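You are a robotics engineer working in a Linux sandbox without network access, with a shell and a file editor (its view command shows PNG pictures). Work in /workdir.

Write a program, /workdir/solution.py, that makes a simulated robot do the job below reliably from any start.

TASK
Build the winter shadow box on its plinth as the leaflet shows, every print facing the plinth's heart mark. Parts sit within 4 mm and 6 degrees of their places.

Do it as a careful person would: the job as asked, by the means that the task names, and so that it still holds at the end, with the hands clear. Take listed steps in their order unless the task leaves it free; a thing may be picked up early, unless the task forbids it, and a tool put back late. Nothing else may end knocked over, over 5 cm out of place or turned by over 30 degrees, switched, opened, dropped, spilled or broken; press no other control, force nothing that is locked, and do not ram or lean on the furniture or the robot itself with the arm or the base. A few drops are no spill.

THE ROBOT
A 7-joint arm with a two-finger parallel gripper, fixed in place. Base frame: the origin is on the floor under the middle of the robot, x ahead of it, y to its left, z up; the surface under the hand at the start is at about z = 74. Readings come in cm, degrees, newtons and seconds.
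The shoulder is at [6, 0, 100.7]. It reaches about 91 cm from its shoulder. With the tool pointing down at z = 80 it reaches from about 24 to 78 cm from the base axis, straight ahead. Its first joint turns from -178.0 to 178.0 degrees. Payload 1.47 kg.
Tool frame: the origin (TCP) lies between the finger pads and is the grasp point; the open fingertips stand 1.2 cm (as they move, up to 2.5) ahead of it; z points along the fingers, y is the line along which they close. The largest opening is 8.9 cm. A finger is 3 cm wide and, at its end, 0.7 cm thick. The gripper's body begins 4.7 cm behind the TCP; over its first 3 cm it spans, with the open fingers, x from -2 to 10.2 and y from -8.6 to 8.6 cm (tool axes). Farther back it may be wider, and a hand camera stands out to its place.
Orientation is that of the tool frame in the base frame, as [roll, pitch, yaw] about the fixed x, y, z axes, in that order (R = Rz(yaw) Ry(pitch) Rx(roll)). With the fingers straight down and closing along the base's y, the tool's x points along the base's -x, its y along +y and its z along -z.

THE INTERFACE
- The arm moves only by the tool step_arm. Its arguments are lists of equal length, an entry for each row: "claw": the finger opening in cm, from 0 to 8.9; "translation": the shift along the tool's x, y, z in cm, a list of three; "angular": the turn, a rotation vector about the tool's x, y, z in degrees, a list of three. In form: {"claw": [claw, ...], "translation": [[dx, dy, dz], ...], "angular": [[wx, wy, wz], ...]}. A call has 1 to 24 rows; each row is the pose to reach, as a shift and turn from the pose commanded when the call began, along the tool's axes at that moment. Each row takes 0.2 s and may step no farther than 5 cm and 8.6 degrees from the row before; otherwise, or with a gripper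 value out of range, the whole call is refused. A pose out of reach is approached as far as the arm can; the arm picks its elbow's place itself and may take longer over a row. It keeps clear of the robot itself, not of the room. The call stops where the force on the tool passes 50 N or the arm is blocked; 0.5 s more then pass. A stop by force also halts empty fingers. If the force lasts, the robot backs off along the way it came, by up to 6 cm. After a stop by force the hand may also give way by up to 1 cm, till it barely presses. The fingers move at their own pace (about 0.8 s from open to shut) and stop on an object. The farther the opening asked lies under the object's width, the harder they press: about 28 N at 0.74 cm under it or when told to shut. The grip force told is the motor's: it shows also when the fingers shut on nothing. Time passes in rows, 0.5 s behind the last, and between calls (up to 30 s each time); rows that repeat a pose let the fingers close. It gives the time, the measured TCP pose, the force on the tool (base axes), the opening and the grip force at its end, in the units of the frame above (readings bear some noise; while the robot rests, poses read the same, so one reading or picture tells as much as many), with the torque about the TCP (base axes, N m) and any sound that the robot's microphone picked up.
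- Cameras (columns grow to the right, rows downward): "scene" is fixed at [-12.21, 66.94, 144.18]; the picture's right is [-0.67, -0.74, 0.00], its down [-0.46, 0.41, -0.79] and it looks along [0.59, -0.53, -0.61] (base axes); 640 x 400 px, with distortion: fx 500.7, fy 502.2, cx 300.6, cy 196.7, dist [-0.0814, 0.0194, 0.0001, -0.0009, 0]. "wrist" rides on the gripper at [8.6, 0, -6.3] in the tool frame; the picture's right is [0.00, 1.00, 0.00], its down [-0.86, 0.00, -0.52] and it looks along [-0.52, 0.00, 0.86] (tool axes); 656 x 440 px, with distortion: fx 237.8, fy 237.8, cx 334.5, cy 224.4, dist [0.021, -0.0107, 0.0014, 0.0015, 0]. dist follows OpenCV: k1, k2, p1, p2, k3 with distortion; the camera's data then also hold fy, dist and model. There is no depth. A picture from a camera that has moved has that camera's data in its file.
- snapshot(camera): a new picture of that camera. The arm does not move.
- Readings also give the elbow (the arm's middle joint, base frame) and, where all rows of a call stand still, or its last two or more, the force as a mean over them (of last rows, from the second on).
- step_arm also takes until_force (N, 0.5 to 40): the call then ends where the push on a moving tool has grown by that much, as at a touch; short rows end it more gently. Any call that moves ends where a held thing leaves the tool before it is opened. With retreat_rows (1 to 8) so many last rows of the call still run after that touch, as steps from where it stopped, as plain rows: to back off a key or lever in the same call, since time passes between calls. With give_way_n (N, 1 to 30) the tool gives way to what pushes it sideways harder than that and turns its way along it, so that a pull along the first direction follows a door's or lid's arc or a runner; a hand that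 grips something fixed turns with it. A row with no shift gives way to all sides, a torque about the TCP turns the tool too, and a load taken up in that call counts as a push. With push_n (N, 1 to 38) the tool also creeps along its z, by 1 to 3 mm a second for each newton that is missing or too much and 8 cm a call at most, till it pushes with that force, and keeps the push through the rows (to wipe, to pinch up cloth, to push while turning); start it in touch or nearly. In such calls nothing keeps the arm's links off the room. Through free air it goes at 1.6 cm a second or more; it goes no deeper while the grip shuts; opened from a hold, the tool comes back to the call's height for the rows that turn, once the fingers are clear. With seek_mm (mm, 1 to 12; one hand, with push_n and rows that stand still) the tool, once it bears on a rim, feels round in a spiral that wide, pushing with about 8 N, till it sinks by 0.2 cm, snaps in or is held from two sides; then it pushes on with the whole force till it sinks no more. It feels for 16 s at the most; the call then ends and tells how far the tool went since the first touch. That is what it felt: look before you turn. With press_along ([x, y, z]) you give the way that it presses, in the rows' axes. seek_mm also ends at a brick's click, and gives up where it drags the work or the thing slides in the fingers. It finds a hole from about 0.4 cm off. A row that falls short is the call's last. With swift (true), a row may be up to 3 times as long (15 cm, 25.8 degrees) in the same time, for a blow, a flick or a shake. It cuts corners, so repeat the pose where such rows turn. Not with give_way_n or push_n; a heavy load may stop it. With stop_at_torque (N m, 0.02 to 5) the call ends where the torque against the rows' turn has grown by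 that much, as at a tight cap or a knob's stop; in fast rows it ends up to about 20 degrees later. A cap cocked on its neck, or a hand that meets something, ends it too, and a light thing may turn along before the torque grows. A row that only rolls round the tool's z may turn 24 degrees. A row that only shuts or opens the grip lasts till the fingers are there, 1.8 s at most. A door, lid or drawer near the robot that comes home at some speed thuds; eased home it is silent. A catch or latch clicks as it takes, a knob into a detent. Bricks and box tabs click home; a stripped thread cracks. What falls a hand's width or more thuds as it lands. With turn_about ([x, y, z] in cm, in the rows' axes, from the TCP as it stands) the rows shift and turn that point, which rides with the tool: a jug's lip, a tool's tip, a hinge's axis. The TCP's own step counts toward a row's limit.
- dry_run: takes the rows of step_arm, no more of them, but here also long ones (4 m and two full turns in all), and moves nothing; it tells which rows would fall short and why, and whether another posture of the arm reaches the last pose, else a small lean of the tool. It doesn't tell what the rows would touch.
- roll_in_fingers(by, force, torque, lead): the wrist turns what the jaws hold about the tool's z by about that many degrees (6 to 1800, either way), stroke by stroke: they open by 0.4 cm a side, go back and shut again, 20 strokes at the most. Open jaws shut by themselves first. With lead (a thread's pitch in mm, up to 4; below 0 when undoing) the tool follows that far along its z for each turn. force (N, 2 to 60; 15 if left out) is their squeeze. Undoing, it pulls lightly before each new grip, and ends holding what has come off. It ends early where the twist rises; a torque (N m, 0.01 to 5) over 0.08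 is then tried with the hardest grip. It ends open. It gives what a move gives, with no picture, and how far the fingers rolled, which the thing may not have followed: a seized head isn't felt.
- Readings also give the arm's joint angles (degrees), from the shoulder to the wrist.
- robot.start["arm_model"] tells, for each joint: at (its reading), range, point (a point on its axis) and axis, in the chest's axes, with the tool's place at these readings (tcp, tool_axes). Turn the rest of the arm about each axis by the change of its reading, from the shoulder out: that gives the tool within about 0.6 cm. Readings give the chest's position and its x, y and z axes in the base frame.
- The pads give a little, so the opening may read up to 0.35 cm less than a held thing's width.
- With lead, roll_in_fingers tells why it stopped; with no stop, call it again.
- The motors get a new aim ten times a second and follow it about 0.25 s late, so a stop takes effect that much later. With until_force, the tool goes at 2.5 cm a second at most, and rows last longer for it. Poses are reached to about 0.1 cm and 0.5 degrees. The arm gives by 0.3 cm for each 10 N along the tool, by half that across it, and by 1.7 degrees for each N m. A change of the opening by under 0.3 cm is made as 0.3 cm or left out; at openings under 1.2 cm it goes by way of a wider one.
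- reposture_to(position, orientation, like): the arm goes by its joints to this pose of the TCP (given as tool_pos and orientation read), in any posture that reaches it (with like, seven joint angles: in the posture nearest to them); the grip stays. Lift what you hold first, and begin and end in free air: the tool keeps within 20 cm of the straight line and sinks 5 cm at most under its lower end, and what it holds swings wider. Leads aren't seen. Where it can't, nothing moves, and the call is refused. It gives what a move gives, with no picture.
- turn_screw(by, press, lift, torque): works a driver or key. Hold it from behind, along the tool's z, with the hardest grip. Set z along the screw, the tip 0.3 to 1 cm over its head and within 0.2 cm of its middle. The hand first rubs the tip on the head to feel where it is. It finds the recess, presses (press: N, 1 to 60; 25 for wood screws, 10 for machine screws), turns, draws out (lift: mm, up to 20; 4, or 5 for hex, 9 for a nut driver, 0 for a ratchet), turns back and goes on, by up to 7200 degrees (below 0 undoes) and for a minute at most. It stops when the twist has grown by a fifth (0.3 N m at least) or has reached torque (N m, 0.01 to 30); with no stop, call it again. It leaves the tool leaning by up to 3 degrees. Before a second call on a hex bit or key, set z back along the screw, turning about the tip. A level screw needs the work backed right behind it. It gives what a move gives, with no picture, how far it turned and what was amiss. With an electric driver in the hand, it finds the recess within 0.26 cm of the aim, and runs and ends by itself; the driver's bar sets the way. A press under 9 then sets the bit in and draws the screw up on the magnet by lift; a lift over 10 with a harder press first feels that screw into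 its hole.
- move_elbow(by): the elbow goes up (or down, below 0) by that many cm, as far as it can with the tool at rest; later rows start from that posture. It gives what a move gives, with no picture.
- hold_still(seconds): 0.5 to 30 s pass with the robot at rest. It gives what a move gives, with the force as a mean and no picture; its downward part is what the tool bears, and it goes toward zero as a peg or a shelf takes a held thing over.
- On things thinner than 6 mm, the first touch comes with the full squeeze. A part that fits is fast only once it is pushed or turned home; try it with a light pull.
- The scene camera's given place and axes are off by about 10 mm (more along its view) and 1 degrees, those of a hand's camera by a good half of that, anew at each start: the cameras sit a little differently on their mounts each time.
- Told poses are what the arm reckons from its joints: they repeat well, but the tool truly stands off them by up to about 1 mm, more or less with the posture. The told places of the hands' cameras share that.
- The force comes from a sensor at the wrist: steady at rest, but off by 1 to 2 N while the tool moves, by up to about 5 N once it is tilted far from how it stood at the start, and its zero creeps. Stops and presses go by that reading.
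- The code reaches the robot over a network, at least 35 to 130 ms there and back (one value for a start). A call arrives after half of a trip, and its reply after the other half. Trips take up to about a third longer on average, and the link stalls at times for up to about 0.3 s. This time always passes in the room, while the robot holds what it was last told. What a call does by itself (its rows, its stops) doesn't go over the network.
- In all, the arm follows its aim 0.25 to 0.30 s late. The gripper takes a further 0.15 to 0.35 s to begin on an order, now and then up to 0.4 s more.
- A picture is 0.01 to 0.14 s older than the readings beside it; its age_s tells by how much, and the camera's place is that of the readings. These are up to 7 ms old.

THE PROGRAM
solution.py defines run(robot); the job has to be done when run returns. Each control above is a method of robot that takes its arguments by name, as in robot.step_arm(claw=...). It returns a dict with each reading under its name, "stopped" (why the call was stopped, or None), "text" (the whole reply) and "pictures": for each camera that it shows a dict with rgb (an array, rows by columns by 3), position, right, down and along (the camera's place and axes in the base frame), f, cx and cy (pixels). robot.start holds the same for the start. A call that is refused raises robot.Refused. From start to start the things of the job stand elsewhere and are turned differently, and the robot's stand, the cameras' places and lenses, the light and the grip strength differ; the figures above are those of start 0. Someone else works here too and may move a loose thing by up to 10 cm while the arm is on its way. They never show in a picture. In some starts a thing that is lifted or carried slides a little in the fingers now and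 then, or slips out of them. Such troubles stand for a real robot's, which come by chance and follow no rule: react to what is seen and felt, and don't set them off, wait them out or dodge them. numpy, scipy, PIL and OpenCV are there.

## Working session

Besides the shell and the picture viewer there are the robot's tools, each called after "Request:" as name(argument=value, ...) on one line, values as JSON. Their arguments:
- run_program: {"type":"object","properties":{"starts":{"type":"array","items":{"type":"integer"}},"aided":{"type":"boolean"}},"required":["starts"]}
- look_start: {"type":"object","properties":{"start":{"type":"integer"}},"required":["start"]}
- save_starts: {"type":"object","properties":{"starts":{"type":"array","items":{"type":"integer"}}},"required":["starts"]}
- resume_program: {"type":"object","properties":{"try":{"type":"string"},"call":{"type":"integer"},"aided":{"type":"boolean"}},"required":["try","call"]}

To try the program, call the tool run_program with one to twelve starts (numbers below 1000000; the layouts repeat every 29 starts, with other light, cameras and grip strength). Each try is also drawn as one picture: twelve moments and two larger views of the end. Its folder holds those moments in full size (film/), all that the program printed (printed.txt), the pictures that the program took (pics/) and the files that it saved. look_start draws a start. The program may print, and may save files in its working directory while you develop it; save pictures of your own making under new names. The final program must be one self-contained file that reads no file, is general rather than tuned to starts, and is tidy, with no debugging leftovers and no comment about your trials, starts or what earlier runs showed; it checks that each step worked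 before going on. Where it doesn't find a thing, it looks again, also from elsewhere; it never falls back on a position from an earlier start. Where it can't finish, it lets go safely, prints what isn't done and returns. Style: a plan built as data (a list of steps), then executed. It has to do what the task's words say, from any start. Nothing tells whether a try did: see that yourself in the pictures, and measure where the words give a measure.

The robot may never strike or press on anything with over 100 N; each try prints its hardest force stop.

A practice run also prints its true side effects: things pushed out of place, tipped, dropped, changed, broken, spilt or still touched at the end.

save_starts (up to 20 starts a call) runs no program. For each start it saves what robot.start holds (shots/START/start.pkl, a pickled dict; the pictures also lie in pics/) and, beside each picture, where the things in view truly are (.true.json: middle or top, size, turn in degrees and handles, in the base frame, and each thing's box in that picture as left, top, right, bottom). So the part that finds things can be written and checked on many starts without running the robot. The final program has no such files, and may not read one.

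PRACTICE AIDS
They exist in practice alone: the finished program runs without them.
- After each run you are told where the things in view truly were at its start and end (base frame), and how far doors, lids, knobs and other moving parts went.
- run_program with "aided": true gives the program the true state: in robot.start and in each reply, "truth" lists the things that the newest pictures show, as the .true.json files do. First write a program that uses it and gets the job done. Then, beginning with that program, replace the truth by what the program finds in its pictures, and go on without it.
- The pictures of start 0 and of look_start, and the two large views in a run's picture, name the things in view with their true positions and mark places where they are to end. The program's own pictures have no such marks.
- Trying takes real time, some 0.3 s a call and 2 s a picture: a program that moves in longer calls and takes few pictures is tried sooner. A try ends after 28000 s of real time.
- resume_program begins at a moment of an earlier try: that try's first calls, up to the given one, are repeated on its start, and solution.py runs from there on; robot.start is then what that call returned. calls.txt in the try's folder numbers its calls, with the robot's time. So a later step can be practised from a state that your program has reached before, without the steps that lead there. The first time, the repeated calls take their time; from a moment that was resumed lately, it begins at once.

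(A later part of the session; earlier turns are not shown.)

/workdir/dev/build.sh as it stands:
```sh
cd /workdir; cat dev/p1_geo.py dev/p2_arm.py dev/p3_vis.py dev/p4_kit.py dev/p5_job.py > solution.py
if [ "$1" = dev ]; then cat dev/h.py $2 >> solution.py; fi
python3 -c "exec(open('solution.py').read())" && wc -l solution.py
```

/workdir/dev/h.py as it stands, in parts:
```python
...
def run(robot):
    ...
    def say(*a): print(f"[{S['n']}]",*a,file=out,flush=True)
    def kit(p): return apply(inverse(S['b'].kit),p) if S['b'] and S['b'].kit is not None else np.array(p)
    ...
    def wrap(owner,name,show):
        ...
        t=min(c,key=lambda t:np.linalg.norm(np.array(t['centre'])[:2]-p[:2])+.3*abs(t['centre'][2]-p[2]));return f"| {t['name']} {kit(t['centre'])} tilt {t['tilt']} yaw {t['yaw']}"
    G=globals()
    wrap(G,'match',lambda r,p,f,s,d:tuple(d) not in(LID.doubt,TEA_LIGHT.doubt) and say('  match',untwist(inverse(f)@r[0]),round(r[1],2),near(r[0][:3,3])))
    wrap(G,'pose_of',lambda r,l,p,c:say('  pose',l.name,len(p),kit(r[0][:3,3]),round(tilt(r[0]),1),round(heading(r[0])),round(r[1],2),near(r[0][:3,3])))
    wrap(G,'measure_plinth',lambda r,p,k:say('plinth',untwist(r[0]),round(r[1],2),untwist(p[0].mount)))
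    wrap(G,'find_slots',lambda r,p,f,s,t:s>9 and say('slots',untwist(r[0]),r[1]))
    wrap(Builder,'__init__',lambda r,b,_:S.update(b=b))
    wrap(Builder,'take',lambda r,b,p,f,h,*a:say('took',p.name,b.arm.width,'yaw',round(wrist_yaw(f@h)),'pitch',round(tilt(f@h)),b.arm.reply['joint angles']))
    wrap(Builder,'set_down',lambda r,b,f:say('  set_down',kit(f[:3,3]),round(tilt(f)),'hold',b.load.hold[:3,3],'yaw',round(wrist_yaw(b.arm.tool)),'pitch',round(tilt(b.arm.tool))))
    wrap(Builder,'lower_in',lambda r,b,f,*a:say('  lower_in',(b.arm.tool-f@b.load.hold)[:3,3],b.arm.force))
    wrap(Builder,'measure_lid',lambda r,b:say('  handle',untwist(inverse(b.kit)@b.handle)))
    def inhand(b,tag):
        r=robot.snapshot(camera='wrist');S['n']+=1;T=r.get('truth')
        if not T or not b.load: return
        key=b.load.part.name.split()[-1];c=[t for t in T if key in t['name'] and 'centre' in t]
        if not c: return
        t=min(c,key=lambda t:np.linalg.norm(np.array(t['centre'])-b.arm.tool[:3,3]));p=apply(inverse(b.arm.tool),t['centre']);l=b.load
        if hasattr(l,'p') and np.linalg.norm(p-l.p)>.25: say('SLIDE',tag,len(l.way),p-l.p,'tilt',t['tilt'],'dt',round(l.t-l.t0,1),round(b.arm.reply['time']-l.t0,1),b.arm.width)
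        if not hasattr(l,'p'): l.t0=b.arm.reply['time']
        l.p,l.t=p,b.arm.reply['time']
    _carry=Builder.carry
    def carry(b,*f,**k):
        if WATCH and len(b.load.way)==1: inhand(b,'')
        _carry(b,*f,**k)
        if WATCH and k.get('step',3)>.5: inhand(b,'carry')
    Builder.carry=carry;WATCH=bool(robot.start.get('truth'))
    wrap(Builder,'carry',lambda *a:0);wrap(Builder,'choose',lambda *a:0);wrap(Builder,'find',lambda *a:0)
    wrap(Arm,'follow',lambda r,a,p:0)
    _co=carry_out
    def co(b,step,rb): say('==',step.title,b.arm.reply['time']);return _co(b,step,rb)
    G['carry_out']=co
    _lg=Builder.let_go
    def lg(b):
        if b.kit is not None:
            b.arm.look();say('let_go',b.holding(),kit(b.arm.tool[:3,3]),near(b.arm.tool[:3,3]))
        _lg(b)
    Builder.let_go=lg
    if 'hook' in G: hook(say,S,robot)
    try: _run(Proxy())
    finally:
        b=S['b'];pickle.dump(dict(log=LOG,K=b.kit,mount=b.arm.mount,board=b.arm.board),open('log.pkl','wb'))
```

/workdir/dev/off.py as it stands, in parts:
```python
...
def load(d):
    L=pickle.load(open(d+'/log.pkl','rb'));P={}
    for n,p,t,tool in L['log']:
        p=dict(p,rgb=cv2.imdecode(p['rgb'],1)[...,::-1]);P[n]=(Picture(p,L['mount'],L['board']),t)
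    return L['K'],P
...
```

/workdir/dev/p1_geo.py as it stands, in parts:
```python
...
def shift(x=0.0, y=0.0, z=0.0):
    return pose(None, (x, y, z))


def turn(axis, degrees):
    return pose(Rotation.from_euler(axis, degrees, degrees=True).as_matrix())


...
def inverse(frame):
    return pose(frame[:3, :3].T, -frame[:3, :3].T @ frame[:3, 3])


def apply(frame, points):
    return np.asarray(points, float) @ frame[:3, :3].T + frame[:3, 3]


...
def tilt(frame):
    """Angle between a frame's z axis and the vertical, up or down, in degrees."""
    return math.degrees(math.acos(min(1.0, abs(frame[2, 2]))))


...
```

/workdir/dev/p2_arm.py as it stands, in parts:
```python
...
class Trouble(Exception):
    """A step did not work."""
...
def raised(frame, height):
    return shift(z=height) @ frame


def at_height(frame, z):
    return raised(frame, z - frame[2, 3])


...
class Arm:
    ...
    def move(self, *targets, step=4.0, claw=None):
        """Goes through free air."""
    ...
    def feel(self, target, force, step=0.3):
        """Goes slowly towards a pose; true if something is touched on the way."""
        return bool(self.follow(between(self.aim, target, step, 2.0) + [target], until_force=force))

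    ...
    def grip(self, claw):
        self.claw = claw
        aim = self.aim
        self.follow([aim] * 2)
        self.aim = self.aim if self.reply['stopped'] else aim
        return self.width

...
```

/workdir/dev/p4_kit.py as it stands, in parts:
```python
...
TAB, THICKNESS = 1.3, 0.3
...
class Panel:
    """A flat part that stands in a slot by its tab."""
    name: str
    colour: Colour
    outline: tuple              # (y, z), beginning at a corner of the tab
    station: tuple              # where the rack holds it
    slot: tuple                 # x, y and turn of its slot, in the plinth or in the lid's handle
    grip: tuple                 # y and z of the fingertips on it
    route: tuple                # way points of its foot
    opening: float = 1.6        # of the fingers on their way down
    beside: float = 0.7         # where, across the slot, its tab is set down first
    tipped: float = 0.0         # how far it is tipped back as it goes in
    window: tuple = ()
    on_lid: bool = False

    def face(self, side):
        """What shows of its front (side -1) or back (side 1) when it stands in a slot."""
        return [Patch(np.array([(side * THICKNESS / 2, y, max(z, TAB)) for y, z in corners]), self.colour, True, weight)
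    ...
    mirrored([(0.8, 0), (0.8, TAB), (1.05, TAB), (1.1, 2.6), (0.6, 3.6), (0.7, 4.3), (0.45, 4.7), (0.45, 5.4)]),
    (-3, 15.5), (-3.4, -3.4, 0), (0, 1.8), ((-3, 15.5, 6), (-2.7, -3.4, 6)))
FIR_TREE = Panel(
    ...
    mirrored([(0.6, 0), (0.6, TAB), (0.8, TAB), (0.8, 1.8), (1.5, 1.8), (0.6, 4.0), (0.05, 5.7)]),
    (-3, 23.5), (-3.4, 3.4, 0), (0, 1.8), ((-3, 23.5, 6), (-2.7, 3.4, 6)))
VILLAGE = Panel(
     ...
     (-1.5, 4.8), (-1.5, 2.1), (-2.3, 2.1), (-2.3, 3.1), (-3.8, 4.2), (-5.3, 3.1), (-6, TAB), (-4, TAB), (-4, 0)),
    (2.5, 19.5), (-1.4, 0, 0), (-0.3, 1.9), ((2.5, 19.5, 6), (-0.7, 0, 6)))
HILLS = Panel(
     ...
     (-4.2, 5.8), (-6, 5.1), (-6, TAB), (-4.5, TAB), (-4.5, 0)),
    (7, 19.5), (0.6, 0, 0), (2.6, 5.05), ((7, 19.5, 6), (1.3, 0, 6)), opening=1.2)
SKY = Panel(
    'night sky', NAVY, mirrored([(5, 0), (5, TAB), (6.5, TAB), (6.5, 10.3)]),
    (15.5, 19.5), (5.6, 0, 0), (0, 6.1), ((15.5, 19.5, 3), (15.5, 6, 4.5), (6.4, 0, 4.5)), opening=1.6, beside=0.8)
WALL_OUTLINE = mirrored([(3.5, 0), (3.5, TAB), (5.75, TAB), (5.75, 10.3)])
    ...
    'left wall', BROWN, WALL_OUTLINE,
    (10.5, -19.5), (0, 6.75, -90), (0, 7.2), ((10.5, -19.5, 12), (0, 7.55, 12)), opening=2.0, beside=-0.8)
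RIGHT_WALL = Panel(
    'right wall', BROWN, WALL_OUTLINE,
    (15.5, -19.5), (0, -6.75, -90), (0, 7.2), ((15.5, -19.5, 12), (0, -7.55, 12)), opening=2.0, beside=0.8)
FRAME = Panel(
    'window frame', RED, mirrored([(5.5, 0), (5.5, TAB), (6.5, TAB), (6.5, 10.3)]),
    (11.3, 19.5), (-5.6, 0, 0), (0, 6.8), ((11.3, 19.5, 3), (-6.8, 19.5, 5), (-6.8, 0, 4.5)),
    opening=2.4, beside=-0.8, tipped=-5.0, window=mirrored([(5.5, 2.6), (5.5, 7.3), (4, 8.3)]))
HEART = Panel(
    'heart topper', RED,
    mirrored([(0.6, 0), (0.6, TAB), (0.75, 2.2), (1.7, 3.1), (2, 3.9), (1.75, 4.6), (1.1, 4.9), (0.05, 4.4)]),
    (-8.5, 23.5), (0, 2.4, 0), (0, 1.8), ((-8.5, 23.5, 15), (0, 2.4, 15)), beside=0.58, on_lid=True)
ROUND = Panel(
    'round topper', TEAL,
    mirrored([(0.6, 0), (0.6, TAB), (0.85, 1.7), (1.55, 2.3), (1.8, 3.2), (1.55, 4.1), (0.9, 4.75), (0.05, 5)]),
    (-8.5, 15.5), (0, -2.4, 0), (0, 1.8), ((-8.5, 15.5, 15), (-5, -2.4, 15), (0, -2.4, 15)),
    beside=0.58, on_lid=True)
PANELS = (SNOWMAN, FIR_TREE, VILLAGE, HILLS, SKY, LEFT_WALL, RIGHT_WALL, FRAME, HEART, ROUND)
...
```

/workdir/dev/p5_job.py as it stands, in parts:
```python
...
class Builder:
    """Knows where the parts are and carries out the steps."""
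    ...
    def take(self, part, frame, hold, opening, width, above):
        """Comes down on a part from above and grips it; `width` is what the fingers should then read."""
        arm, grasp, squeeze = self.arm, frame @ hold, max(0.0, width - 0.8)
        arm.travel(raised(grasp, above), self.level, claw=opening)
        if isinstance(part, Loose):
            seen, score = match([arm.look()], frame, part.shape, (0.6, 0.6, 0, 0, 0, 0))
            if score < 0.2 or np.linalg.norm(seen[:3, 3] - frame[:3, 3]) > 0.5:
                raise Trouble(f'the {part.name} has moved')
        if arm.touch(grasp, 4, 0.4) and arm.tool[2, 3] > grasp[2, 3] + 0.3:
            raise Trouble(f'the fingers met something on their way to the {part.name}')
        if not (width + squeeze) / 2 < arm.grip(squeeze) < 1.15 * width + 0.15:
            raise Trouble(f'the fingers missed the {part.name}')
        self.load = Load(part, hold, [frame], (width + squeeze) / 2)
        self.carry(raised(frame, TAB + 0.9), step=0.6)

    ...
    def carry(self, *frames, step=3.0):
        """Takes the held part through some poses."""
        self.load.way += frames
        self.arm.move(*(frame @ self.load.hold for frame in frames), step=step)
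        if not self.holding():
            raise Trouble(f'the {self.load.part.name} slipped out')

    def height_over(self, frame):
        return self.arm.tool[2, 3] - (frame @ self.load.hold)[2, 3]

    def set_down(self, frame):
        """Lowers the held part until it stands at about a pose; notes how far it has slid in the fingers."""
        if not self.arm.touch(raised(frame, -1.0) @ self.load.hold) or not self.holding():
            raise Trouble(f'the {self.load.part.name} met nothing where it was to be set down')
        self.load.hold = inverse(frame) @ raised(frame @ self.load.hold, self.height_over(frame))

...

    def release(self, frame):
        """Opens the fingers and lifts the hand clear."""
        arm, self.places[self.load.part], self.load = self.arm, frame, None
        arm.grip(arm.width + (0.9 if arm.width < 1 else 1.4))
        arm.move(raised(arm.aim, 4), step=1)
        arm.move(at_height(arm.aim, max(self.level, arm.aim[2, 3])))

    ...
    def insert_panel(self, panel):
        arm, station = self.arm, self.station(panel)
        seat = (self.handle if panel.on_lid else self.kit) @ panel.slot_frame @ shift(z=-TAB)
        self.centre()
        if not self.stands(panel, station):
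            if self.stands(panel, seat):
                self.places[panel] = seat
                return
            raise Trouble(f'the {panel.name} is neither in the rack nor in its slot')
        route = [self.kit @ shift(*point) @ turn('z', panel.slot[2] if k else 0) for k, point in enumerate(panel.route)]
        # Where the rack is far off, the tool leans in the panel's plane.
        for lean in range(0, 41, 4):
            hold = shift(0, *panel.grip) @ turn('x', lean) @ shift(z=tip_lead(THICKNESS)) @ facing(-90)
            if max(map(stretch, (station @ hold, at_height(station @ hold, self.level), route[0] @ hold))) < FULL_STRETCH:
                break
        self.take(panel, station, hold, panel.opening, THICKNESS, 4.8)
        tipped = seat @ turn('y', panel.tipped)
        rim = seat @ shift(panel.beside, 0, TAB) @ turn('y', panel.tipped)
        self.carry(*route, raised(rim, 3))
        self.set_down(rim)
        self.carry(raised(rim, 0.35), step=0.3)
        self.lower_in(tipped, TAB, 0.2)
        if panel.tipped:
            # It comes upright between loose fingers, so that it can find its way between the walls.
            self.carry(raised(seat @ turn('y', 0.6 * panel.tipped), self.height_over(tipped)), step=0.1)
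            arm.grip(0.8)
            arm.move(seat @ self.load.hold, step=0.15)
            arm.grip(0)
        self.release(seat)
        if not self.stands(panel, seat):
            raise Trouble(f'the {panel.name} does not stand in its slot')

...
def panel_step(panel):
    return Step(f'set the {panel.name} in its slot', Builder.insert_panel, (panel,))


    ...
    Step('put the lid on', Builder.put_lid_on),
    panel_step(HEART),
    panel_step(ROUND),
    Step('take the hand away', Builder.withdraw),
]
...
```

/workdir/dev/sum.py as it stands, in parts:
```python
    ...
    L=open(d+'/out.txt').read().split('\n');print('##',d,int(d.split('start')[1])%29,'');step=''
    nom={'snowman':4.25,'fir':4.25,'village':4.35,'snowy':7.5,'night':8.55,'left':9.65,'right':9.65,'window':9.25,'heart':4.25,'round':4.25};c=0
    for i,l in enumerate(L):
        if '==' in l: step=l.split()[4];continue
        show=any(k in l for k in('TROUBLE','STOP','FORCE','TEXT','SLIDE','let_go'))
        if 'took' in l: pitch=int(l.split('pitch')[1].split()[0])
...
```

```bash
cd /workdir && cp -r dev dev_before_A && python3 - <<'E'
import re
p='dev/p4_kit.py';s=open(p).read()
s=s.replace("""    route: tuple                # way points of its foot
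""","""    route: tuple = ()           # way points of its foot, as x, y, z and turn
""")
s=s.replace("(0, 1.8), ((-3, 15.5, 6), (-2.7, -3.4, 6)))","(0, 1.8))")
s=s.replace("(0, 1.8), ((-3, 23.5, 6), (-2.7, 3.4, 6)))","(0, 1.8))")
s=s.replace("(-0.3, 1.9), ((2.5, 19.5, 6), (-0.7, 0, 6)))","(-0.3, 1.9))")
s=s.replace("(2.6, 5.05), ((7, 19.5, 6), (1.3, 0, 6)), opening=1.2)","(2.6, 5.05), opening=1.2)")
s=s.replace("((15.5, 19.5, 3), (15.5, 6, 4.5), (6.4, 0, 4.5)), opening=1.6, beside=0.8)","((15.5, 5.5, 0.7, 0),), beside=0.8)")
s=s.replace("""(0, 7.2), ((10.5, -19.5, 12), (0, 7.55, 12)), opening=2.0, beside=-0.8)""","""(0, 6.6),
    ((10.5, -10.5, 0.7, 0), (12, -8, -1.2, 0), (13, 2, -1.2, 0), (13, 8.8, -1.2, -90), (13, 8.8, 1.4, -90),
     (2, 8.8, 1.4, -90)), opening=2.0, beside=-0.8)""")
s=s.replace("""(0, 7.2), ((15.5, -19.5, 12), (0, -7.55, 12)), opening=2.0, beside=0.8)""","""(0, 6.6),
    ((14, -10.5, 0.7, 0), (13, -8, -1.2, 0), (13, -8.8, -1.2, -90), (13, -8.8, 1.4, -90), (2, -8.8, 1.4, -90)),
    opening=2.0, beside=0.8)""")
s=s.replace("((11.3, 19.5, 3), (-6.8, 19.5, 5), (-6.8, 0, 4.5)),","((-6.8, 19.5, 0.7, 0), (-6.8, 12, 1.5, 0), (-6.8, 2, 1.5, 0)),")
s=s.replace("((-8.5, 23.5, 15), (0, 2.4, 15)), beside","((0.58, 13.5, 0.7, 0), (0.58, 10.5, 11.7, 0)), beside")
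s=s.replace("((-8.5, 15.5, 15), (-5, -2.4, 15), (0, -2.4, 15)),\n    beside","((0.58, 13.5, 0.7, 0), (0.58, 10.5, 11.7, 0)), beside")
open(p,'w').write(s)
p='dev/p5_job.py';s=open(p).read()
s=s.replace("""    def height_over(self, frame):""","""    def skim(self, *frames):
        \"\"\"Takes the held part through poses low over the ground. If it has slid and catches, it is lifted over.\"\"\"
        arm, lift = self.arm, 0.0
        for frame in frames:
            while arm.feel(raised(frame, lift) @ self.load.hold, 3.5, 0.3):
                lift += 1.2
                if lift > 5:
                    raise Trouble(f'the {self.load.part.name} is caught on something')
                self.carry(raised(arm.aim, 1.2) @ inverse(self.load.hold), step=0.3)
            self.load.way.append(raised(frame, lift))

    def height_over(self, frame):""")
s=s.replace("""        route = [self.kit @ shift(*point) @ turn('z', panel.slot[2] if k else 0) for k, point in enumerate(panel.route)]
""","""        route = [self.kit @ shift(x, y, z) @ turn('z', way) @ turn('y', panel.tipped) for x, y, z, way in panel.route]
""")
s=s.replace("at_height(station @ hold, self.level), route[0] @ hold))","at_height(station @ hold, self.level)))")
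s=s.replace("""        self.carry(*route, raised(rim, 3))
        self.set_down(rim)
""","""        self.skim(*route, raised(rim, 0.7))
        self.set_down(rim)
        if self.load.hold[2, 3] > hold[2, 3] + 0.3:
            self.regrip(rim, hold)
            self.carry(raised(rim, 0.7), step=0.3)
            self.set_down(rim)
""")
s=s.replace("""            arm.grip(0.8)
            arm.move(seat @ self.load.hold, step=0.15)
            arm.grip(0)
""","""            self.regrip(seat, self.load.hold)
""")
s=s.replace("""    def release(self, frame):""","""    def regrip(self, frame, hold):
        \"\"\"Lets a panel that stands settle between loose fingers, and takes it anew.\"\"\"
        self.arm.grip(0.8)
        self.arm.move(frame @ hold, step=0.15)
        self.arm.grip(0)
        self.load.hold = hold

    def release(self, frame):""")
s=s.replace("self.carry(raised(frame, TAB + 0.9), step=0.6)","self.carry(raised(frame, TAB + 1.1), step=0.6)")
s=s.replace("""    panel_step(HEART),
    panel_step(ROUND),""","""    panel_step(ROUND),
    panel_step(HEART),""")
open(p,'w').write(s)
p='dev/h.py';s=open(p).read()
s=s.replace("    Builder.carry=carry;WATCH=bool(robot.start.get('truth'))\n","""    WATCH=bool(robot.start.get('truth'))
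    _skim=Builder.skim
    def skim(b,*f):
        S['skim']=1
        try: _skim(b,*f)
        finally: S['skim']=0
    Builder.skim=skim
    wrap(Arm,'feel',lambda r,a,*_:r and S.get('skim') and say('BUMP',kit((a.tool@inverse(S['b'].load.hold))[:3,3]),a.force,a.width,a.reply['stopped']))
    def rel(b,tag):
        if not WATCH: return
        r=robot.snapshot(camera='wrist');S['n']+=1;c=[t for t in r.get('truth') or [] if b.load.part.name.split()[0].replace('left','side').replace('right','side') in t['name'] and 'centre' in t]
        if not c: return say(tag,'unseen')
        t=min(c,key=lambda t:np.linalg.norm(np.array(t['centre'])-b.arm.tool[:3,3]));lo,hi=b.load.part.bounds
        say(tag,apply(inverse(b.arm.tool@inverse(b.load.hold)),t['centre'])-(np.array(lo)+hi)/2,'tilt',t['tilt'])
    wrap(Builder,'regrip',lambda r,b,f,h:say('  REGRIP',b.arm.width) or rel(b,'  inhand'))
""")
s=s.replace("'pitch',round(tilt(b.arm.tool))))","'pitch',round(tilt(b.arm.tool))) or isinstance(b.load.part,Panel) and rel(b,'  inhand'))")
open(p,'w').write(s)
p='dev/sum.py';s=open(p).read()
s=s.replace("'left':9.65,'right':9.65","'left':9.05,'right':9.05").replace("'SLIDE','let_go'","'SLIDE','let_go','BUMP'")
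s=s.replace("        c+=show\n","""        if 'inhand' in l and '[' in l[3:]:
            v=np.array(l.split('[')[2].split(']')[0].split(),float);show=abs(v).max()>.25 or float(l.split()[-1])>(7 if step=='window' else 2)
        c+=show
""").replace("c<9","c<14")
open(p,'w').write(s)
E
bash dev/build.sh dev
```

```text
1170 solution.py
```

Request:
run_program(starts=[116], aided=true)

```text
start 116: the program ran to its end; ended at 714 s after 348 calls; force stops 0; side effects: none; picture: runs/024_start116/film.png
truly, at the start (base frame, cm): night sky panel middle [51.7, 36.5, 80.5], turned -90.0 degrees; snowy hills panel middle [43.2, 36.5, 78.9], turned -90.0 degrees; village panel middle [38.7, 36.5, 78.7], turned -90.0 degrees; fir tree middle [33.2, 40.5, 78.2], turned -90.0 degrees; snowman middle [33.2, 32.5, 78.0], turned -90.0 degrees; side wall middle [46.7, -2.5, 80.5], turned -90.0 degrees; side wall middle [51.7, -2.5, 80.5], turned -90.0 degrees; window frame middle [47.5, 36.5, 80.5], turned -90.0 degrees; heart topper middle [27.7, 40.5, 77.8], turned -90.0 degrees; round topper middle [27.7, 32.5, 77.8], turned -90.0 degrees; battery tea light middle [48.3, 12.3, 77.3], turned 78.0 degrees; shadow box lid middle [34.2, -6.6, 76.4], turned 38.0 degrees; slotted plinth middle [36.2, 17.0, 76.0], turned -90.0 degrees; shadow box kit board middle [39.2, 17.0, 75.3], turned -90.0 degrees; shadow box leaflet middle [69.2, 24.5, 87.3], turned -93.0 degrees
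truly, at the end (base frame, cm): side wall middle [36.2, 23.8, 80.9], turned -180.0 degrees; side wall middle [36.2, 10.3, 80.9], turned -180.0 degrees; window frame middle [30.5, 17.0, 80.9], turned -90.0 degrees; heart topper middle [36.2, 19.5, 89.1], turned -90.0 degrees; round topper middle [36.2, 14.7, 89.1], turned -90.0 degrees; shadow box lid middle [36.2, 17.1, 86.5], turned 90.0 degrees; slotted plinth middle [36.2, 17.0, 76.0], turned -90.0 degrees; shadow box kit board middle [39.2, 17.0, 75.3], turned -90.0 degrees; shadow box leaflet middle [69.2, 24.5, 87.3], turned -93.0 degrees
The shadow box is built.
```

```bash
cd /workdir && python3 dev/sum.py 024; grep -E "inhand|BUMP|lower_in|==" runs/024_start116/out.txt | cut -c1-150
```

```text
## runs/024_start116 0 
   right [203] match [-0.01 -0.03 0.28 -0. 0.64 -0. ] 0.52 | side wall [ 15.46 -19.54 3.51] tilt 0 yaw -90.0
[0] == find the plinth 0.0
[18] == set the snowman in its slot 23.2
[33]   inhand [ 0.01 -0.04  0.11] tilt 0
[36]   lower_in [-0.01  0.01 -0.  ] [0.  0.1 0.6]
[41] == set the fir tree in its slot 74.4
[55]   inhand [-0.03 -0.02  0.06] tilt 0
[59]   lower_in [ 0.   -0.08  0.01] [-0.2  0.3  3.3]
[64] == set the village in its slot 123.5
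[78]   inhand [-0.05 -0.04  0.06] tilt 0
[81]   lower_in [ 0.04 -0.   -0.01] [ 0.1 -0.3  0.3]
[86] == set the snowy hills in its slot 169.4
[100]   inhand [0.   0.02 0.07] tilt 0
[103]   lower_in [-0.01 -0.01  0.01] [ 0.4 -0.2  0.3]
[108] == set the tea light in its well 215.2
[138]   lower_in [0.01 0.02 0.69] [ 0.2 -0.4  0.5]
[145] == set the night sky in its slot 276.1
[160]   inhand [-0.01 -0.02  0.06] tilt 0
[163]   lower_in [ 0.02  0.   -0.  ] [ 0.3 -0.2  0.4]
[168] == set the left wall in its slot 326.1
[190]   inhand [-0.04 -0.07  0.06] tilt 0
[194]   lower_in [-0.01  0.05 -0.  ] [ 1.  -0.3  4. ]
[199] == set the right wall in its slot 405.2
[219]   inhand [ 0.01 -0.05  0.06] tilt 0
[223]   lower_in [0.01 0.05 0.  ] [-0.1 -0.4  2.8]
[228] == set the window frame in its slot 475.7
[247]   inhand [-0.01 -0.01  0.08] tilt 5
[251]   lower_in [ 0.04 -0.03  0.51] [ 0.7 -0.2  3. ]
[256]   inhand [0.05 0.01 0.15] tilt 0
[261] == put the lid on 547.5
[290]   lower_in [ 0.   -0.02 -0.01] [ 0.8  0.  -0.1]
[297] == set the round topper in its slot 597.8
[314]   inhand [-0.05  0.14 -0.01] tilt 0
[317]   lower_in [0.01 0.03 0.03] [ 0.7 -0.2  0.7]
[322] == set the heart topper in its slot 654.2
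[339]   inhand [-0.05  0.04  0.04] tilt 0
[342]   lower_in [-0.02  0.04  0.  ] [0.6 0.  0.6]
[347] == take the hand away 711.7
```

Request:
run_program(starts=[117,118,119,122,123,124,127,129,130,138,142,144], aided=true)

```text
start 117: the program ran to its end; ended at 706 s after 346 calls; force stops 0; side effects: none; picture: runs/025_start117/film.png
truly, at the start (base frame, cm): night sky panel middle [51.7, 46.5, 80.5], turned -90.0 degrees; snowy hills panel middle [43.2, 46.5, 78.9], turned -90.0 degrees; village panel middle [38.7, 46.5, 78.7], turned -90.0 degrees; fir tree middle [33.2, 50.5, 78.2], turned -90.0 degrees; snowman middle [33.2, 42.5, 78.0], turned -90.0 degrees; side wall middle [46.7, 7.5, 80.5], turned -90.0 degrees; side wall middle [51.7, 7.5, 80.5], turned -90.0 degrees; window frame middle [47.5, 46.5, 80.5], turned -90.0 degrees; heart topper middle [27.7, 50.5, 77.8], turned -90.0 degrees; round topper middle [27.7, 42.5, 77.8], turned -90.0 degrees; battery tea light middle [46.6, 24.3, 77.3], turned 171.0 degrees; shadow box lid middle [33.2, 7.5, 76.4], turned -90.0 degrees; slotted plinth middle [36.2, 27.0, 76.0], turned -90.0 degrees; shadow box kit board middle [39.2, 27.0, 75.3], turned -90.0 degrees; shadow box leaflet middle [69.4, 28.4, 87.3], turned -85.0 degrees; folded teal t-shirt middle [58.2, -13.4, 77.0], turned -89.0 degrees
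truly, at the end (base frame, cm): snowman middle [32.8, 23.6, 78.4], turned -90.0 degrees; side wall middle [36.2, 33.8, 80.9], turned -180.0 degrees; side wall middle [36.2, 20.3, 80.9], turned -180.0 degrees; window frame middle [30.6, 27.0, 80.9], turned -90.0 degrees; heart topper middle [36.3, 29.5, 89.1], turned -90.0 degrees; round topper middle [36.3, 24.6, 89.1], turned -90.0 degrees; shadow box lid middle [36.3, 27.0, 86.5], turned -90.0 degrees; slotted plinth middle [36.2, 27.0, 76.0], turned -90.0 degrees; shadow box kit board middle [39.2, 27.0, 75.3], turned -90.0 degrees; shadow box leaflet middle [69.4, 28.4, 87.3], turned -85.0 degrees
The shadow box is built.

start 118: the program ran to its end; ended at 736 s after 357 calls; force stops 0; side effects: none; picture: runs/025_start118/film.png
truly, at the start (base frame, cm): night sky panel middle [56.7, 31.5, 80.5], turned -90.0 degrees; snowy hills panel middle [48.2, 31.5, 78.9], turned -90.0 degrees; village panel middle [43.7, 31.5, 78.7], turned -90.0 degrees; fir tree middle [38.2, 35.5, 78.2], turned -90.0 degrees; snowman middle [38.2, 27.5, 78.0], turned -90.0 degrees; side wall middle [51.7, -7.5, 80.5], turned -90.0 degrees; side wall middle [56.7, -7.5, 80.5], turned -90.0 degrees; window frame middle [52.5, 31.5, 80.5], turned -90.0 degrees; heart topper middle [32.7, 35.5, 77.8], turned -90.0 degrees; round topper middle [32.7, 27.5, 77.8], turned -90.0 degrees; battery tea light middle [57.2, 11.1, 77.3], turned 126.0 degrees; shadow box lid middle [40.0, -7.4, 76.4], turned 30.0 degrees; slotted plinth middle [41.2, 12.0, 76.0], turned -90.0 degrees; shadow box kit board middle [44.2, 12.0, 75.3], turned -90.0 degrees
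truly, at the end (base frame, cm): side wall middle [41.2, 18.8, 80.9], turned -180.0 degrees; window frame middle [35.6, 12.0, 80.9], turned -90.0 degrees; heart topper middle [41.3, 14.5, 89.1], turned -90.0 degrees; round topper middle [41.3, 9.7, 89.1], turned -90.0 degrees; shadow box lid middle [41.3, 12.1, 86.5], turned 90.0 degrees; slotted plinth middle [41.2, 12.1, 76.0], turned -90.0 degrees; shadow box kit board middle [44.2, 12.0, 75.3], turned -90.0 degrees
The shadow box is built.

start 119: the program ran to its end; ended at 684 s after 346 calls; force stops 0; side effects: none; picture: runs/025_start119/film.png
truly, at the start (base frame, cm): night sky panel middle [51.7, 41.5, 80.5], turned -90.0 degrees; snowy hills panel middle [43.2, 41.5, 78.9], turned -90.0 degrees; village panel middle [38.7, 41.5, 78.7], turned -90.0 degrees; fir tree middle [33.2, 45.5, 78.2], turned -90.0 degrees; snowman middle [33.2, 37.5, 78.0], turned -90.0 degrees; side wall middle [46.7, 2.5, 80.5], turned -90.0 degrees; side wall middle [51.7, 2.5, 80.5], turned -90.0 degrees; window frame middle [47.5, 41.5, 80.5], turned -90.0 degrees; heart topper middle [27.7, 45.5, 77.8], turned -90.0 degrees; round topper middle [27.7, 37.5, 77.8], turned -90.0 degrees; battery tea light middle [51.1, 20.2, 77.3], turned 60.0 degrees; shadow box lid middle [35.6, 0.8, 76.4], turned -56.0 degrees; slotted plinth middle [36.2, 22.0, 76.0], turned -90.0 degrees; shadow box kit board middle [39.2, 22.0, 75.3], turned -90.0 degrees; shadow box leaflet middle [66.0, 23.0, 87.3], turned -91.0 degrees
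truly, at the end (base frame, cm): side wall middle [36.2, 28.7, 80.9], turned -180.0 degrees; side wall middle [36.2, 15.2, 80.9], turned -180.0 degrees; window frame middle [30.5, 22.0, 80.9], turned -90.0 degrees; heart topper middle [36.2, 24.5, 89.1], turned -90.0 degrees; round topper middle [36.3, 19.7, 89.1], turned -90.0 degrees; shadow box lid middle [36.2, 22.1, 86.5], turned -90.0 degrees; slotted plinth middle [36.2, 22.0, 76.0], turned -90.0 degrees; shadow box kit board middle [39.2, 22.0, 75.3], turned -90.0 degrees; shadow box leaflet middle [66.0, 23.0, 87.3], turned -91.0 degrees
The shadow box is built.

start 122: the program ran to its end; ended at 719 s after 349 calls; force stops 0; side effects: none; picture: runs/025_start122/film.png
truly, at the start (base frame, cm): night sky panel middle [61.7, 46.5, 80.5], turned -90.0 degrees; snowy hills panel middle [53.2, 46.5, 78.9], turned -90.0 degrees; village panel middle [48.7, 46.5, 78.7], turned -90.0 degrees; fir tree middle [43.2, 50.5, 78.2], turned -90.0 degrees; snowman middle [43.2, 42.5, 78.0], turned -90.0 degrees; side wall middle [56.7, 7.5, 80.5], turned -90.0 degrees; side wall middle [61.7, 7.5, 80.5], turned -90.0 degrees; window frame middle [57.5, 46.5, 80.5], turned -90.0 degrees; heart topper middle [37.7, 50.5, 77.8], turned -90.0 degrees; round topper middle [37.7, 42.5, 77.8], turned -90.0 degrees; battery tea light middle [57.8, 22.4, 77.3], turned -146.0 degrees; shadow box lid middle [40.9, -0.6, 76.2], turned -166.0 degrees; slotted plinth middle [46.2, 27.0, 76.0], turned -90.0 degrees; shadow box kit board middle [49.2, 27.0, 75.3], turned -90.0 degrees
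truly, at the end (base frame, cm): side wall middle [46.2, 33.7, 80.9], turned -179.0 degrees; window frame middle [40.6, 26.9, 80.9], turned -90.0 degrees; heart topper middle [46.2, 29.5, 89.1], turned -90.0 degrees; round topper middle [46.2, 24.7, 89.1], turned -90.0 degrees; shadow box lid middle [46.2, 27.1, 86.5], turned -90.0 degrees; slotted plinth middle [46.2, 27.0, 76.0], turned -90.0 degrees; shadow box kit board middle [49.2, 27.0, 75.3], turned -90.0 degrees
The shadow box is built.

start 123: the program ran to its end; ended at 727 s after 350 calls; force stops 0; side effects: none; picture: runs/025_start123/film.png
truly, at the start (base frame, cm): night sky panel middle [61.7, 36.5, 80.5], turned -90.0 degrees; snowy hills panel middle [53.2, 36.5, 78.9], turned -90.0 degrees; village panel middle [48.7, 36.5, 78.7], turned -90.0 degrees; fir tree middle [43.2, 40.5, 78.2], turned -90.0 degrees; snowman middle [43.2, 32.5, 78.0], turned -90.0 degrees; side wall middle [56.7, -2.5, 80.5], turned -90.0 degrees; side wall middle [61.7, -2.5, 80.5], turned -90.0 degrees; window frame middle [57.5, 36.5, 80.5], turned -90.0 degrees; heart topper middle [37.7, 40.5, 77.8], turned -90.0 degrees; round topper middle [37.7, 32.5, 77.8], turned -90.0 degrees; battery tea light middle [62.9, 23.6, 77.3], turned -35.0 degrees; shadow box lid middle [47.6, -1.9, 76.4], turned -102.0 degrees; slotted plinth middle [46.2, 17.0, 76.0], turned -90.0 degrees; shadow box kit board middle [49.2, 17.0, 75.3], turned -90.0 degrees
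truly, at the end (base frame, cm): side wall middle [46.2, 23.8, 80.9], turned -180.0 degrees; side wall middle [46.2, 10.3, 80.9], turned -180.0 degrees; window frame middle [40.6, 17.0, 80.9], turned -90.0 degrees; heart topper middle [46.3, 19.5, 89.1], turned -90.0 degrees; round topper middle [46.3, 14.7, 89.1], turned -90.0 degrees; shadow box lid middle [46.3, 17.1, 86.5], turned -90.0 degrees; slotted plinth middle [46.2, 17.0, 76.0], turned -90.0 degrees; shadow box kit board middle [49.2, 17.0, 75.3], turned -90.0 degrees; shadow box leaflet middle [79.3, 22.1, 87.3], turned -86.0 degrees
The shadow box is built.

start 124: the program ran to its end; ended at 287 s after 186 calls; force stops 0; side effects: none; picture: runs/025_start124/film.png
truly, at the start (base frame, cm): night sky panel middle [61.7, 46.5, 80.5], turned -90.0 degrees; snowy hills panel middle [53.2, 46.5, 78.9], turned -90.0 degrees; village panel middle [48.7, 46.5, 78.7], turned -90.0 degrees; fir tree middle [43.2, 50.5, 78.2], turned -90.0 degrees; snowman middle [43.2, 42.5, 78.0], turned -90.0 degrees; side wall middle [56.7, 7.5, 80.5], turned -90.0 degrees; side wall middle [61.7, 7.5, 80.5], turned -90.0 degrees; window frame middle [57.5, 46.5, 80.5], turned -90.0 degrees; heart topper middle [37.7, 50.5, 77.8], turned -90.0 degrees; round topper middle [37.7, 42.5, 77.8], turned -90.0 degrees; battery tea light middle [63.2, 24.1, 77.3], turned 178.0 degrees; shadow box lid middle [42.1, 4.0, 76.4], turned 93.0 degrees; slotted plinth middle [46.2, 27.0, 76.0], turned -90.0 degrees; shadow box kit board middle [49.2, 27.0, 75.3], turned -90.0 degrees
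truly, at the end (base frame, cm): night sky panel middle [61.7, 46.5, 80.5], turned -90.0 degrees; snowy hills panel middle [51.3, 40.4, 80.2], turned -90.0 degrees; village panel middle [44.8, 27.1, 79.1], turned -90.0 degrees; fir tree middle [42.8, 30.5, 78.6], turned -90.0 degrees; snowman middle [42.8, 23.7, 78.4], turned -90.0 degrees; side wall middle [56.7, 7.5, 80.5], turned -90.0 degrees; side wall middle [61.7, 7.5, 80.5], turned -90.0 degrees; window frame middle [57.5, 46.5, 80.5], turned -90.0 degrees; heart topper middle [37.7, 50.5, 77.8], turned -90.0 degrees; round topper middle [37.7, 42.5, 77.8], turned -90.0 degrees; battery tea light middle [63.2, 24.1, 77.3], turned 178.0 degrees; shadow box lid middle [42.1, 4.0, 76.4], turned 93.0 degrees; slotted plinth middle [46.2, 27.0, 76.0], turned -90.0 degrees; shadow box kit board middle [49.2, 27.0, 75.3], turned -90.0 degrees; shadow box leaflet middle [79.0, 32.4, 87.3], turned -89.0 degrees; folded teal t-shirt middle [68.2, -13.4, 77.0], turned -89.0 degrees
set the snowy hills in its slot: the snowy hills slipped out
set the snowy hills in its slot: the snowy hills is neither in the rack nor in its slot
set the snowy hills in its slot: the snowy hills is neither in the rack nor in its slot
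set the snowy hills in its slot: the snowy hills is neither in the rack nor in its slot
set the snowy hills in its slot: the snowy hills is neither in the rack nor in its slot
set the snowy hills in its slot: the snowy hills is neither in the rack nor in its slot
Not done: set the snowy hills in its slot; set the tea light in its well; set the night sky in its slot; set the left wall in its slot; set the right wall in its slot; set the window frame in its slot; put the lid on; set the round topper in its slot; set the heart topper in its slot; take the hand away

start 127: the program ran to its end; ended at 762 s after 384 calls; force stops 0; side effects: none; picture: runs/025_start127/film.png
truly, at the start (base frame, cm): night sky panel middle [61.7, 51.5, 80.5], turned -90.0 degrees; snowy hills panel middle [53.2, 51.5, 78.9], turned -90.0 degrees; village panel middle [48.7, 51.5, 78.7], turned -90.0 degrees; fir tree middle [43.2, 55.5, 78.2], turned -90.0 degrees; snowman middle [43.2, 47.5, 78.0], turned -90.0 degrees; side wall middle [56.7, 12.5, 80.5], turned -90.0 degrees; side wall middle [61.7, 12.5, 80.5], turned -90.0 degrees; window frame middle [57.5, 51.5, 80.5], turned -90.0 degrees; heart topper middle [37.7, 55.5, 77.8], turned -90.0 degrees; round topper middle [37.7, 47.5, 77.8], turned -90.0 degrees; battery tea light middle [62.1, 35.0, 77.3], turned 45.0 degrees; shadow box lid middle [41.4, 6.8, 76.4], turned -85.0 degrees
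truly, at the end (base frame, cm): snowy hills panel middle [46.8, 32.0, 79.3], turned -90.0 degrees; village panel middle [44.8, 32.0, 79.1], turned -90.0 degrees; fir tree middle [42.8, 35.4, 78.6], turned -90.0 degrees; snowman middle [42.8, 28.6, 78.4], turned -90.0 degrees; side wall middle [46.2, 38.8, 80.9], turned -179.0 degrees; side wall middle [46.2, 25.3, 80.9], turned -180.0 degrees; window frame middle [40.6, 32.0, 80.9], turned -90.0 degrees; heart topper middle [46.2, 34.6, 89.1], turned -90.0 degrees; round topper middle [46.2, 29.8, 89.1], turned -90.0 degrees; shadow box lid middle [46.2, 32.2, 86.5], turned -90.0 degrees; slotted plinth middle [46.2, 32.0, 76.0], turned -90.0 degrees; shadow box kit board middle [49.2, 32.0, 75.3], turned -90.0 degrees
The shadow box is built.

start 129: the program ran to its end; ended at 689 s after 345 calls; force stops 0; side effects: none; picture: runs/025_start129/film.png
truly, at the start (base frame, cm): night sky panel middle [51.7, 51.5, 80.5], turned -90.0 degrees; snowy hills panel middle [43.2, 51.5, 78.9], turned -90.0 degrees; village panel middle [38.7, 51.5, 78.7], turned -90.0 degrees; fir tree middle [33.2, 55.5, 78.2], turned -90.0 degrees; snowman middle [33.2, 47.5, 78.0], turned -90.0 degrees; side wall middle [46.7, 12.5, 80.5], turned -90.0 degrees; side wall middle [51.7, 12.5, 80.5], turned -90.0 degrees; window frame middle [47.5, 51.5, 80.5], turned -90.0 degrees; heart topper middle [27.7, 55.5, 77.8], turned -90.0 degrees; round topper middle [27.7, 47.5, 77.8], turned -90.0 degrees; battery tea light middle [48.1, 34.4, 77.3], turned 139.0 degrees; shadow box lid middle [30.9, 9.3, 76.4], turned -135.0 degrees; slotted plinth middle [36.2, 32.0, 76.0], turned -90.0 degrees; shadow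 box kit board middle [39.2, 32.0, 75.3], turned -90.0 degrees; shadow box leaflet middle [73.1, 30.1, 87.3], turned -74.0 degrees
truly, at the end (base frame, cm): side wall middle [36.2, 38.8, 80.9], turned -180.0 degrees; side wall middle [36.2, 25.2, 80.9], turned -180.0 degrees; window frame middle [30.6, 32.0, 80.9], turned -90.0 degrees; heart topper middle [36.2, 34.5, 89.1], turned -90.0 degrees; round topper middle [36.2, 29.6, 89.1], turned -90.0 degrees; shadow box lid middle [36.2, 32.1, 86.5], turned -90.0 degrees; slotted plinth middle [36.2, 32.0, 76.0], turned -90.0 degrees; shadow box kit board middle [39.2, 32.0, 75.3], turned -90.0 degrees
The shadow box is built.

start 130: the program ran to its end; ended at 722 s after 357 calls; force stops 0; side effects: none; picture: runs/025_start130/film.png
truly, at the start (base frame, cm): night sky panel middle [61.7, 36.5, 80.5], turned -90.0 degrees; snowy hills panel middle [53.2, 36.5, 78.9], turned -90.0 degrees; village panel middle [48.7, 36.5, 78.7], turned -90.0 degrees; fir tree middle [43.2, 40.5, 78.2], turned -90.0 degrees; snowman middle [43.2, 32.5, 78.0], turned -90.0 degrees; side wall middle [56.7, -2.5, 80.5], turned -90.0 degrees; side wall middle [61.7, -2.5, 80.5], turned -90.0 degrees; window frame middle [57.5, 36.5, 80.5], turned -90.0 degrees; heart topper middle [37.7, 40.5, 77.8], turned -90.0 degrees; round topper middle [37.7, 32.5, 77.8], turned -90.0 degrees; battery tea light middle [35.1, 26.1, 77.3], turned -162.0 degrees; shadow box lid middle [41.5, -9.3, 76.4], turned -140.0 degrees; slotted plinth middle [46.2, 17.0, 76.0], turned -90.0 degrees; shadow box kit board middle [49.2, 17.0, 75.3], turned -90.0 degrees
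truly, at the end (base frame, cm): side wall middle [46.2, 23.8, 80.9], turned 180.0 degrees; side wall middle [46.2, 10.3, 80.9], turned 180.0 degrees; window frame middle [40.6, 17.1, 80.9], turned -90.0 degrees; heart topper middle [46.3, 19.5, 89.1], turned -90.0 degrees; round topper middle [46.3, 14.7, 89.1], turned -90.0 degrees; shadow box lid middle [46.3, 17.1, 86.5], turned -90.0 degrees; slotted plinth middle [46.2, 17.0, 76.0], turned -90.0 degrees; shadow box kit board middle [49.2, 17.0, 75.3], turned -90.0 degrees
The shadow box is built.

start 138: the program ran to its end; ended at 739 s after 357 calls; force stops 0; side effects: none; picture: runs/025_start138/film.png
truly, at the start (base frame, cm): night sky panel middle [51.7, 36.5, 80.5], turned -90.0 degrees; snowy hills panel middle [43.2, 36.5, 78.9], turned -90.0 degrees; village panel middle [38.7, 36.5, 78.7], turned -90.0 degrees; fir tree middle [33.2, 40.5, 78.2], turned -90.0 degrees; snowman middle [33.2, 32.5, 78.0], turned -90.0 degrees; side wall middle [46.7, -2.5, 80.5], turned -90.0 degrees; side wall middle [51.7, -2.5, 80.5], turned -90.0 degrees; window frame middle [47.5, 36.5, 80.5], turned -90.0 degrees; heart topper middle [27.7, 40.5, 77.8], turned -90.0 degrees; round topper middle [27.7, 32.5, 77.8], turned -90.0 degrees; battery tea light middle [40.1, -7.2, 77.3], turned 64.0 degrees; shadow box lid middle [27.7, -4.9, 76.3], turned 99.0 degrees; slotted plinth middle [36.2, 17.0, 76.0], turned -90.0 degrees; shadow box kit board middle [39.2, 17.0, 75.3], turned -90.0 degrees; shadow box leaflet middle [71.8, 16.1, 87.3], turned -106.0 degrees
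truly, at the end (base frame, cm): side wall middle [36.2, 23.7, 80.9], turned -180.0 degrees; heart topper middle [36.3, 19.4, 89.1], turned -90.0 degrees; round topper middle [36.3, 14.6, 89.1], turned -90.0 degrees; shadow box lid middle [36.3, 17.0, 86.5], turned 90.0 degrees; slotted plinth middle [36.2, 17.0, 76.0], turned -90.0 degrees; shadow box kit board middle [39.2, 17.0, 75.3], turned -90.0 degrees
The shadow box is built.

start 142: the program ran to its end; ended at 788 s after 385 calls; force stops 0; side effects: none; picture: runs/025_start142/film.png
truly, at the start (base frame, cm): night sky panel middle [66.7, 41.5, 80.5], turned -90.0 degrees; snowy hills panel middle [58.2, 41.5, 78.9], turned -90.0 degrees; village panel middle [53.7, 41.5, 78.7], turned -90.0 degrees; fir tree middle [48.2, 45.5, 78.2], turned -90.0 degrees; snowman middle [48.2, 37.5, 78.0], turned -90.0 degrees; side wall middle [61.7, 2.5, 80.5], turned -90.0 degrees; side wall middle [66.7, 2.5, 80.5], turned -90.0 degrees; window frame middle [62.5, 41.5, 80.5], turned -90.0 degrees; heart topper middle [42.7, 45.5, 77.8], turned -90.0 degrees; round topper middle [42.7, 37.5, 77.8], turned -90.0 degrees; battery tea light middle [63.3, 31.1, 77.3], turned 41.0 degrees; shadow box lid middle [42.4, 1.3, 76.4], turned 95.0 degrees; slotted plinth middle [51.2, 22.0, 76.0], turned -90.0 degrees; folded teal t-shirt middle [73.2, -18.4, 77.0], turned -89.0 degrees; folded teal t-shirt middle [73.8, -17.8, 75.0], turned -91.0 degrees; shadow box kit board middle [54.2, 22.0, 75.3], turned -90.0 degrees
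truly, at the end (base frame, cm): snowman middle [47.8, 18.7, 78.4], turned -90.0 degrees; side wall middle [51.2, 28.8, 80.9], turned 180.0 degrees; side wall middle [51.2, 15.3, 80.9], turned 180.0 degrees; window frame middle [45.6, 22.1, 80.9], turned -90.0 degrees; heart topper middle [51.2, 24.5, 89.1], turned -90.0 degrees; round topper middle [51.2, 19.7, 89.1], turned -90.0 degrees; shadow box lid middle [51.2, 22.1, 86.5], turned 90.0 degrees; slotted plinth middle [51.2, 22.0, 76.0], turned -90.0 degrees; shadow box kit board middle [54.2, 22.0, 75.3], turned -90.0 degrees
The shadow box is built.

start 144: the program ran to its end; ended at 728 s after 359 calls; force stops 0; side effects: none; picture: runs/025_start144/film.png
truly, at the start (base frame, cm): night sky panel middle [56.7, 41.5, 80.5], turned -90.0 degrees; snowy hills panel middle [48.2, 41.5, 78.9], turned -90.0 degrees; village panel middle [43.7, 41.5, 78.7], turned -90.0 degrees; fir tree middle [38.2, 45.5, 78.2], turned -90.0 degrees; snowman middle [38.2, 37.5, 78.0], turned -90.0 degrees; side wall middle [51.7, 2.5, 80.5], turned -90.0 degrees; side wall middle [56.7, 2.5, 80.5], turned -90.0 degrees; window frame middle [52.5, 41.5, 80.5], turned -90.0 degrees; heart topper middle [32.7, 45.5, 77.8], turned -90.0 degrees; round topper middle [32.7, 37.5, 77.8], turned -90.0 degrees; battery tea light middle [54.4, 29.0, 77.3], turned -78.0 degrees; shadow box lid middle [33.7, -4.9, 76.2], turned -63.0 degrees
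truly, at the end (base frame, cm): fir tree middle [37.8, 25.5, 78.6], turned -90.0 degrees; snowman middle [37.8, 18.7, 78.4], turned -90.0 degrees; side wall middle [41.2, 28.8, 80.9], turned -180.0 degrees; side wall middle [41.2, 15.3, 80.9], turned -180.0 degrees; window frame middle [35.6, 22.1, 80.9], turned -90.0 degrees; heart topper middle [41.3, 24.4, 89.1], turned -90.0 degrees; round topper middle [41.3, 19.6, 89.1], turned -90.0 degrees; shadow box lid middle [41.3, 22.1, 86.5], turned -90.0 degrees; slotted plinth middle [41.2, 22.1, 76.0], turned -90.0 degrees; shadow box kit board middle [44.2, 22.0, 75.3], turned -90.0 degrees
The shadow box is built.
```

```bash
cd /workdir && python3 dev/sum.py 025 | cut -c1-200
```

```text
## runs/025_start117 1 
## runs/025_start118 2 
   night [158] set_down [6.4 0. 0. ] 0 hold [-0. 0. 9.21] yaw -90 pitch 0 slid 0.66
   window [264] inhand [-0.03 -0.08 0.28] tilt 0
## runs/025_start119 3 
## runs/025_start122 6 
   night [161] inhand [ 0.04 -0.28 -0.02] tilt 0
## runs/025_start123 7 
   snowy [110] match [-0.05 -0.03 0.28 -0. 0.34 -0. ] 0.58 | snowy hills panel [ 0.5 -0.07 2.3 ] tilt 0 yaw -90.0
## runs/025_start124 8 
   snowy [95] BUMP [ 6.71 18.8 0.82] [-0.7 0.7 0.3] 0.3 stopped in row 5: the force on the tool changed by as much as was asked; the commanded pose now lies on the row's line, as far along as the tool
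   snowy [97] STOP step_arm stopped in row 24: the held thing left the tool; the commanded pose is now the measured one [ 4.73 14.32 9.37] [-0.6, -0.1, -0.2] 0.0
   snowy [97] BUMP [ 4.74 11.9 1.86] [-0.6 -0.1 -0.2] 0.0 stopped in row 24: the held thing left the tool; the commanded pose is now the measured one
   snowy [98] TROUBLE carry the snowy hills slipped out
   snowy [99] let_go False [ 4.71 14.32 10.6 ] | snowy hills panel [ 5.05 13.4 3.24] tilt 0 yaw -90.0
   snowy [105] match [ 0.01 0.12 -0.06 0. 0.09 0. ] -0.02 | window frame [11.25 19.5 3.54] tilt 0 yaw -90.0
   snowy [107] match [-0.05 -0.08 -0.05 0. -1.05 -0. ] 0.01 | window frame [11.25 19.5 3.54] tilt 0 yaw -90.0
   snowy [109] match [ 0.05 -0.02 -0.51 -0. 1.76 -0. ] 0.0 | window frame [11.25 19.5 3.54] tilt 0 yaw -90.0
   snowy [111] match [ 0.01 0.07 -0.05 -0. 0.42 0. ] -0.0 | village panel [-1.43 0.09 2.14] tilt 0 yaw -90.0
   snowy [113] match [-0. -0. -0.12 -0. -0.45 0. ] 0.01 | village panel [-1.43 0.09 2.14] tilt 0 yaw -90.0
   snowy [115] match [ 0. 0.01 -0.13 0. 0.25 -0. ] -0.0 | village panel [-1.43 0.09 2.14] tilt 0 yaw -90.0
   snowy [116] let_go False [ 9.6 -2.63 16.01] | battery tea light [16.97 -2.89 0.34] tilt 0 yaw 178.0
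   snowy [122] match [-0.08 -0.07 -0.42 0. 0.32 0. ] -0.0 | window frame [11.25 19.5 3.54] tilt 0 yaw -90.0
## runs/025_start127 11 
   snowy [98] set_down [1.3 0. 0. ] 0 hold [-0. 2.09 8.01] yaw -90 pitch 12 slid 0.56
   snowy [99] inhand [-0.05 0.1 0.35] tilt 3
   snowy [107] inhand [-0.03 0.26 0.08] tilt 0
   window [246] BUMP [-2.51 19.51 0.7 ] [-0.1 -0.4 0.7] 0.29 stopped in row 3: the force on the tool changed by as much as was asked; the commanded pose now lies on the row's line, as far along as the
   window [255] set_down [-6.4 -0. 0. ] 5 hold [ 0.1 -0.68 10.28] yaw -89 pitch 17 slid 1.12
   heart [357] BUMP [-8.34 23.29 0.73] [-0.4 -1.3 1.4] 0.29 stopped in row 4: the force on the tool changed by as much as was asked; the commanded pose now lies on the row's line, as far along as the 
   heart [366] set_down [ 0.62 2.47 10.9 ] 0 hold [-0. 0. 5.47] yaw -90 pitch 0 slid 1.22
## runs/025_start129 13 
## runs/025_start130 14 
   snowman [28] BUMP [-3.04 14.58 0.78] [-0.1 -0.1 0.3] 0.3 stopped in row 5: the force on the tool changed by as much as was asked; the commanded pose now lies on the row's line, as far along as the 
   snowman [34] set_down [-2.7 -3.4 -0. ] 0 hold [-0. -0. 5.57] yaw -90 pitch 0 slid 1.32
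   snowman [42] set_down [-2.7 -3.4 -0. ] 0 hold [-0. -0. 4.88] yaw -90 pitch 0 slid 0.63
   snowy [117] match [-0.03 0.05 0.29 -0. -0.36 -0. ] 0.57 | snowy hills panel [0.59 0.07 2.36] tilt 0 yaw -90.0
## runs/025_start138 22 
   snowy [95] BUMP [ 6.97 19.45 0.73] [0. 0.6 0. ] 0.29 stopped in row 3: the force on the tool changed by as much as was asked; the commanded pose now lies on the row's line, as far along as the tool
   snowy [101] set_down [1.3 0. 0. ] 0 hold [-0. 2.6 8.99] yaw -90 pitch 0 slid 1.49
## runs/025_start142 26 
## runs/025_start144 28 
```

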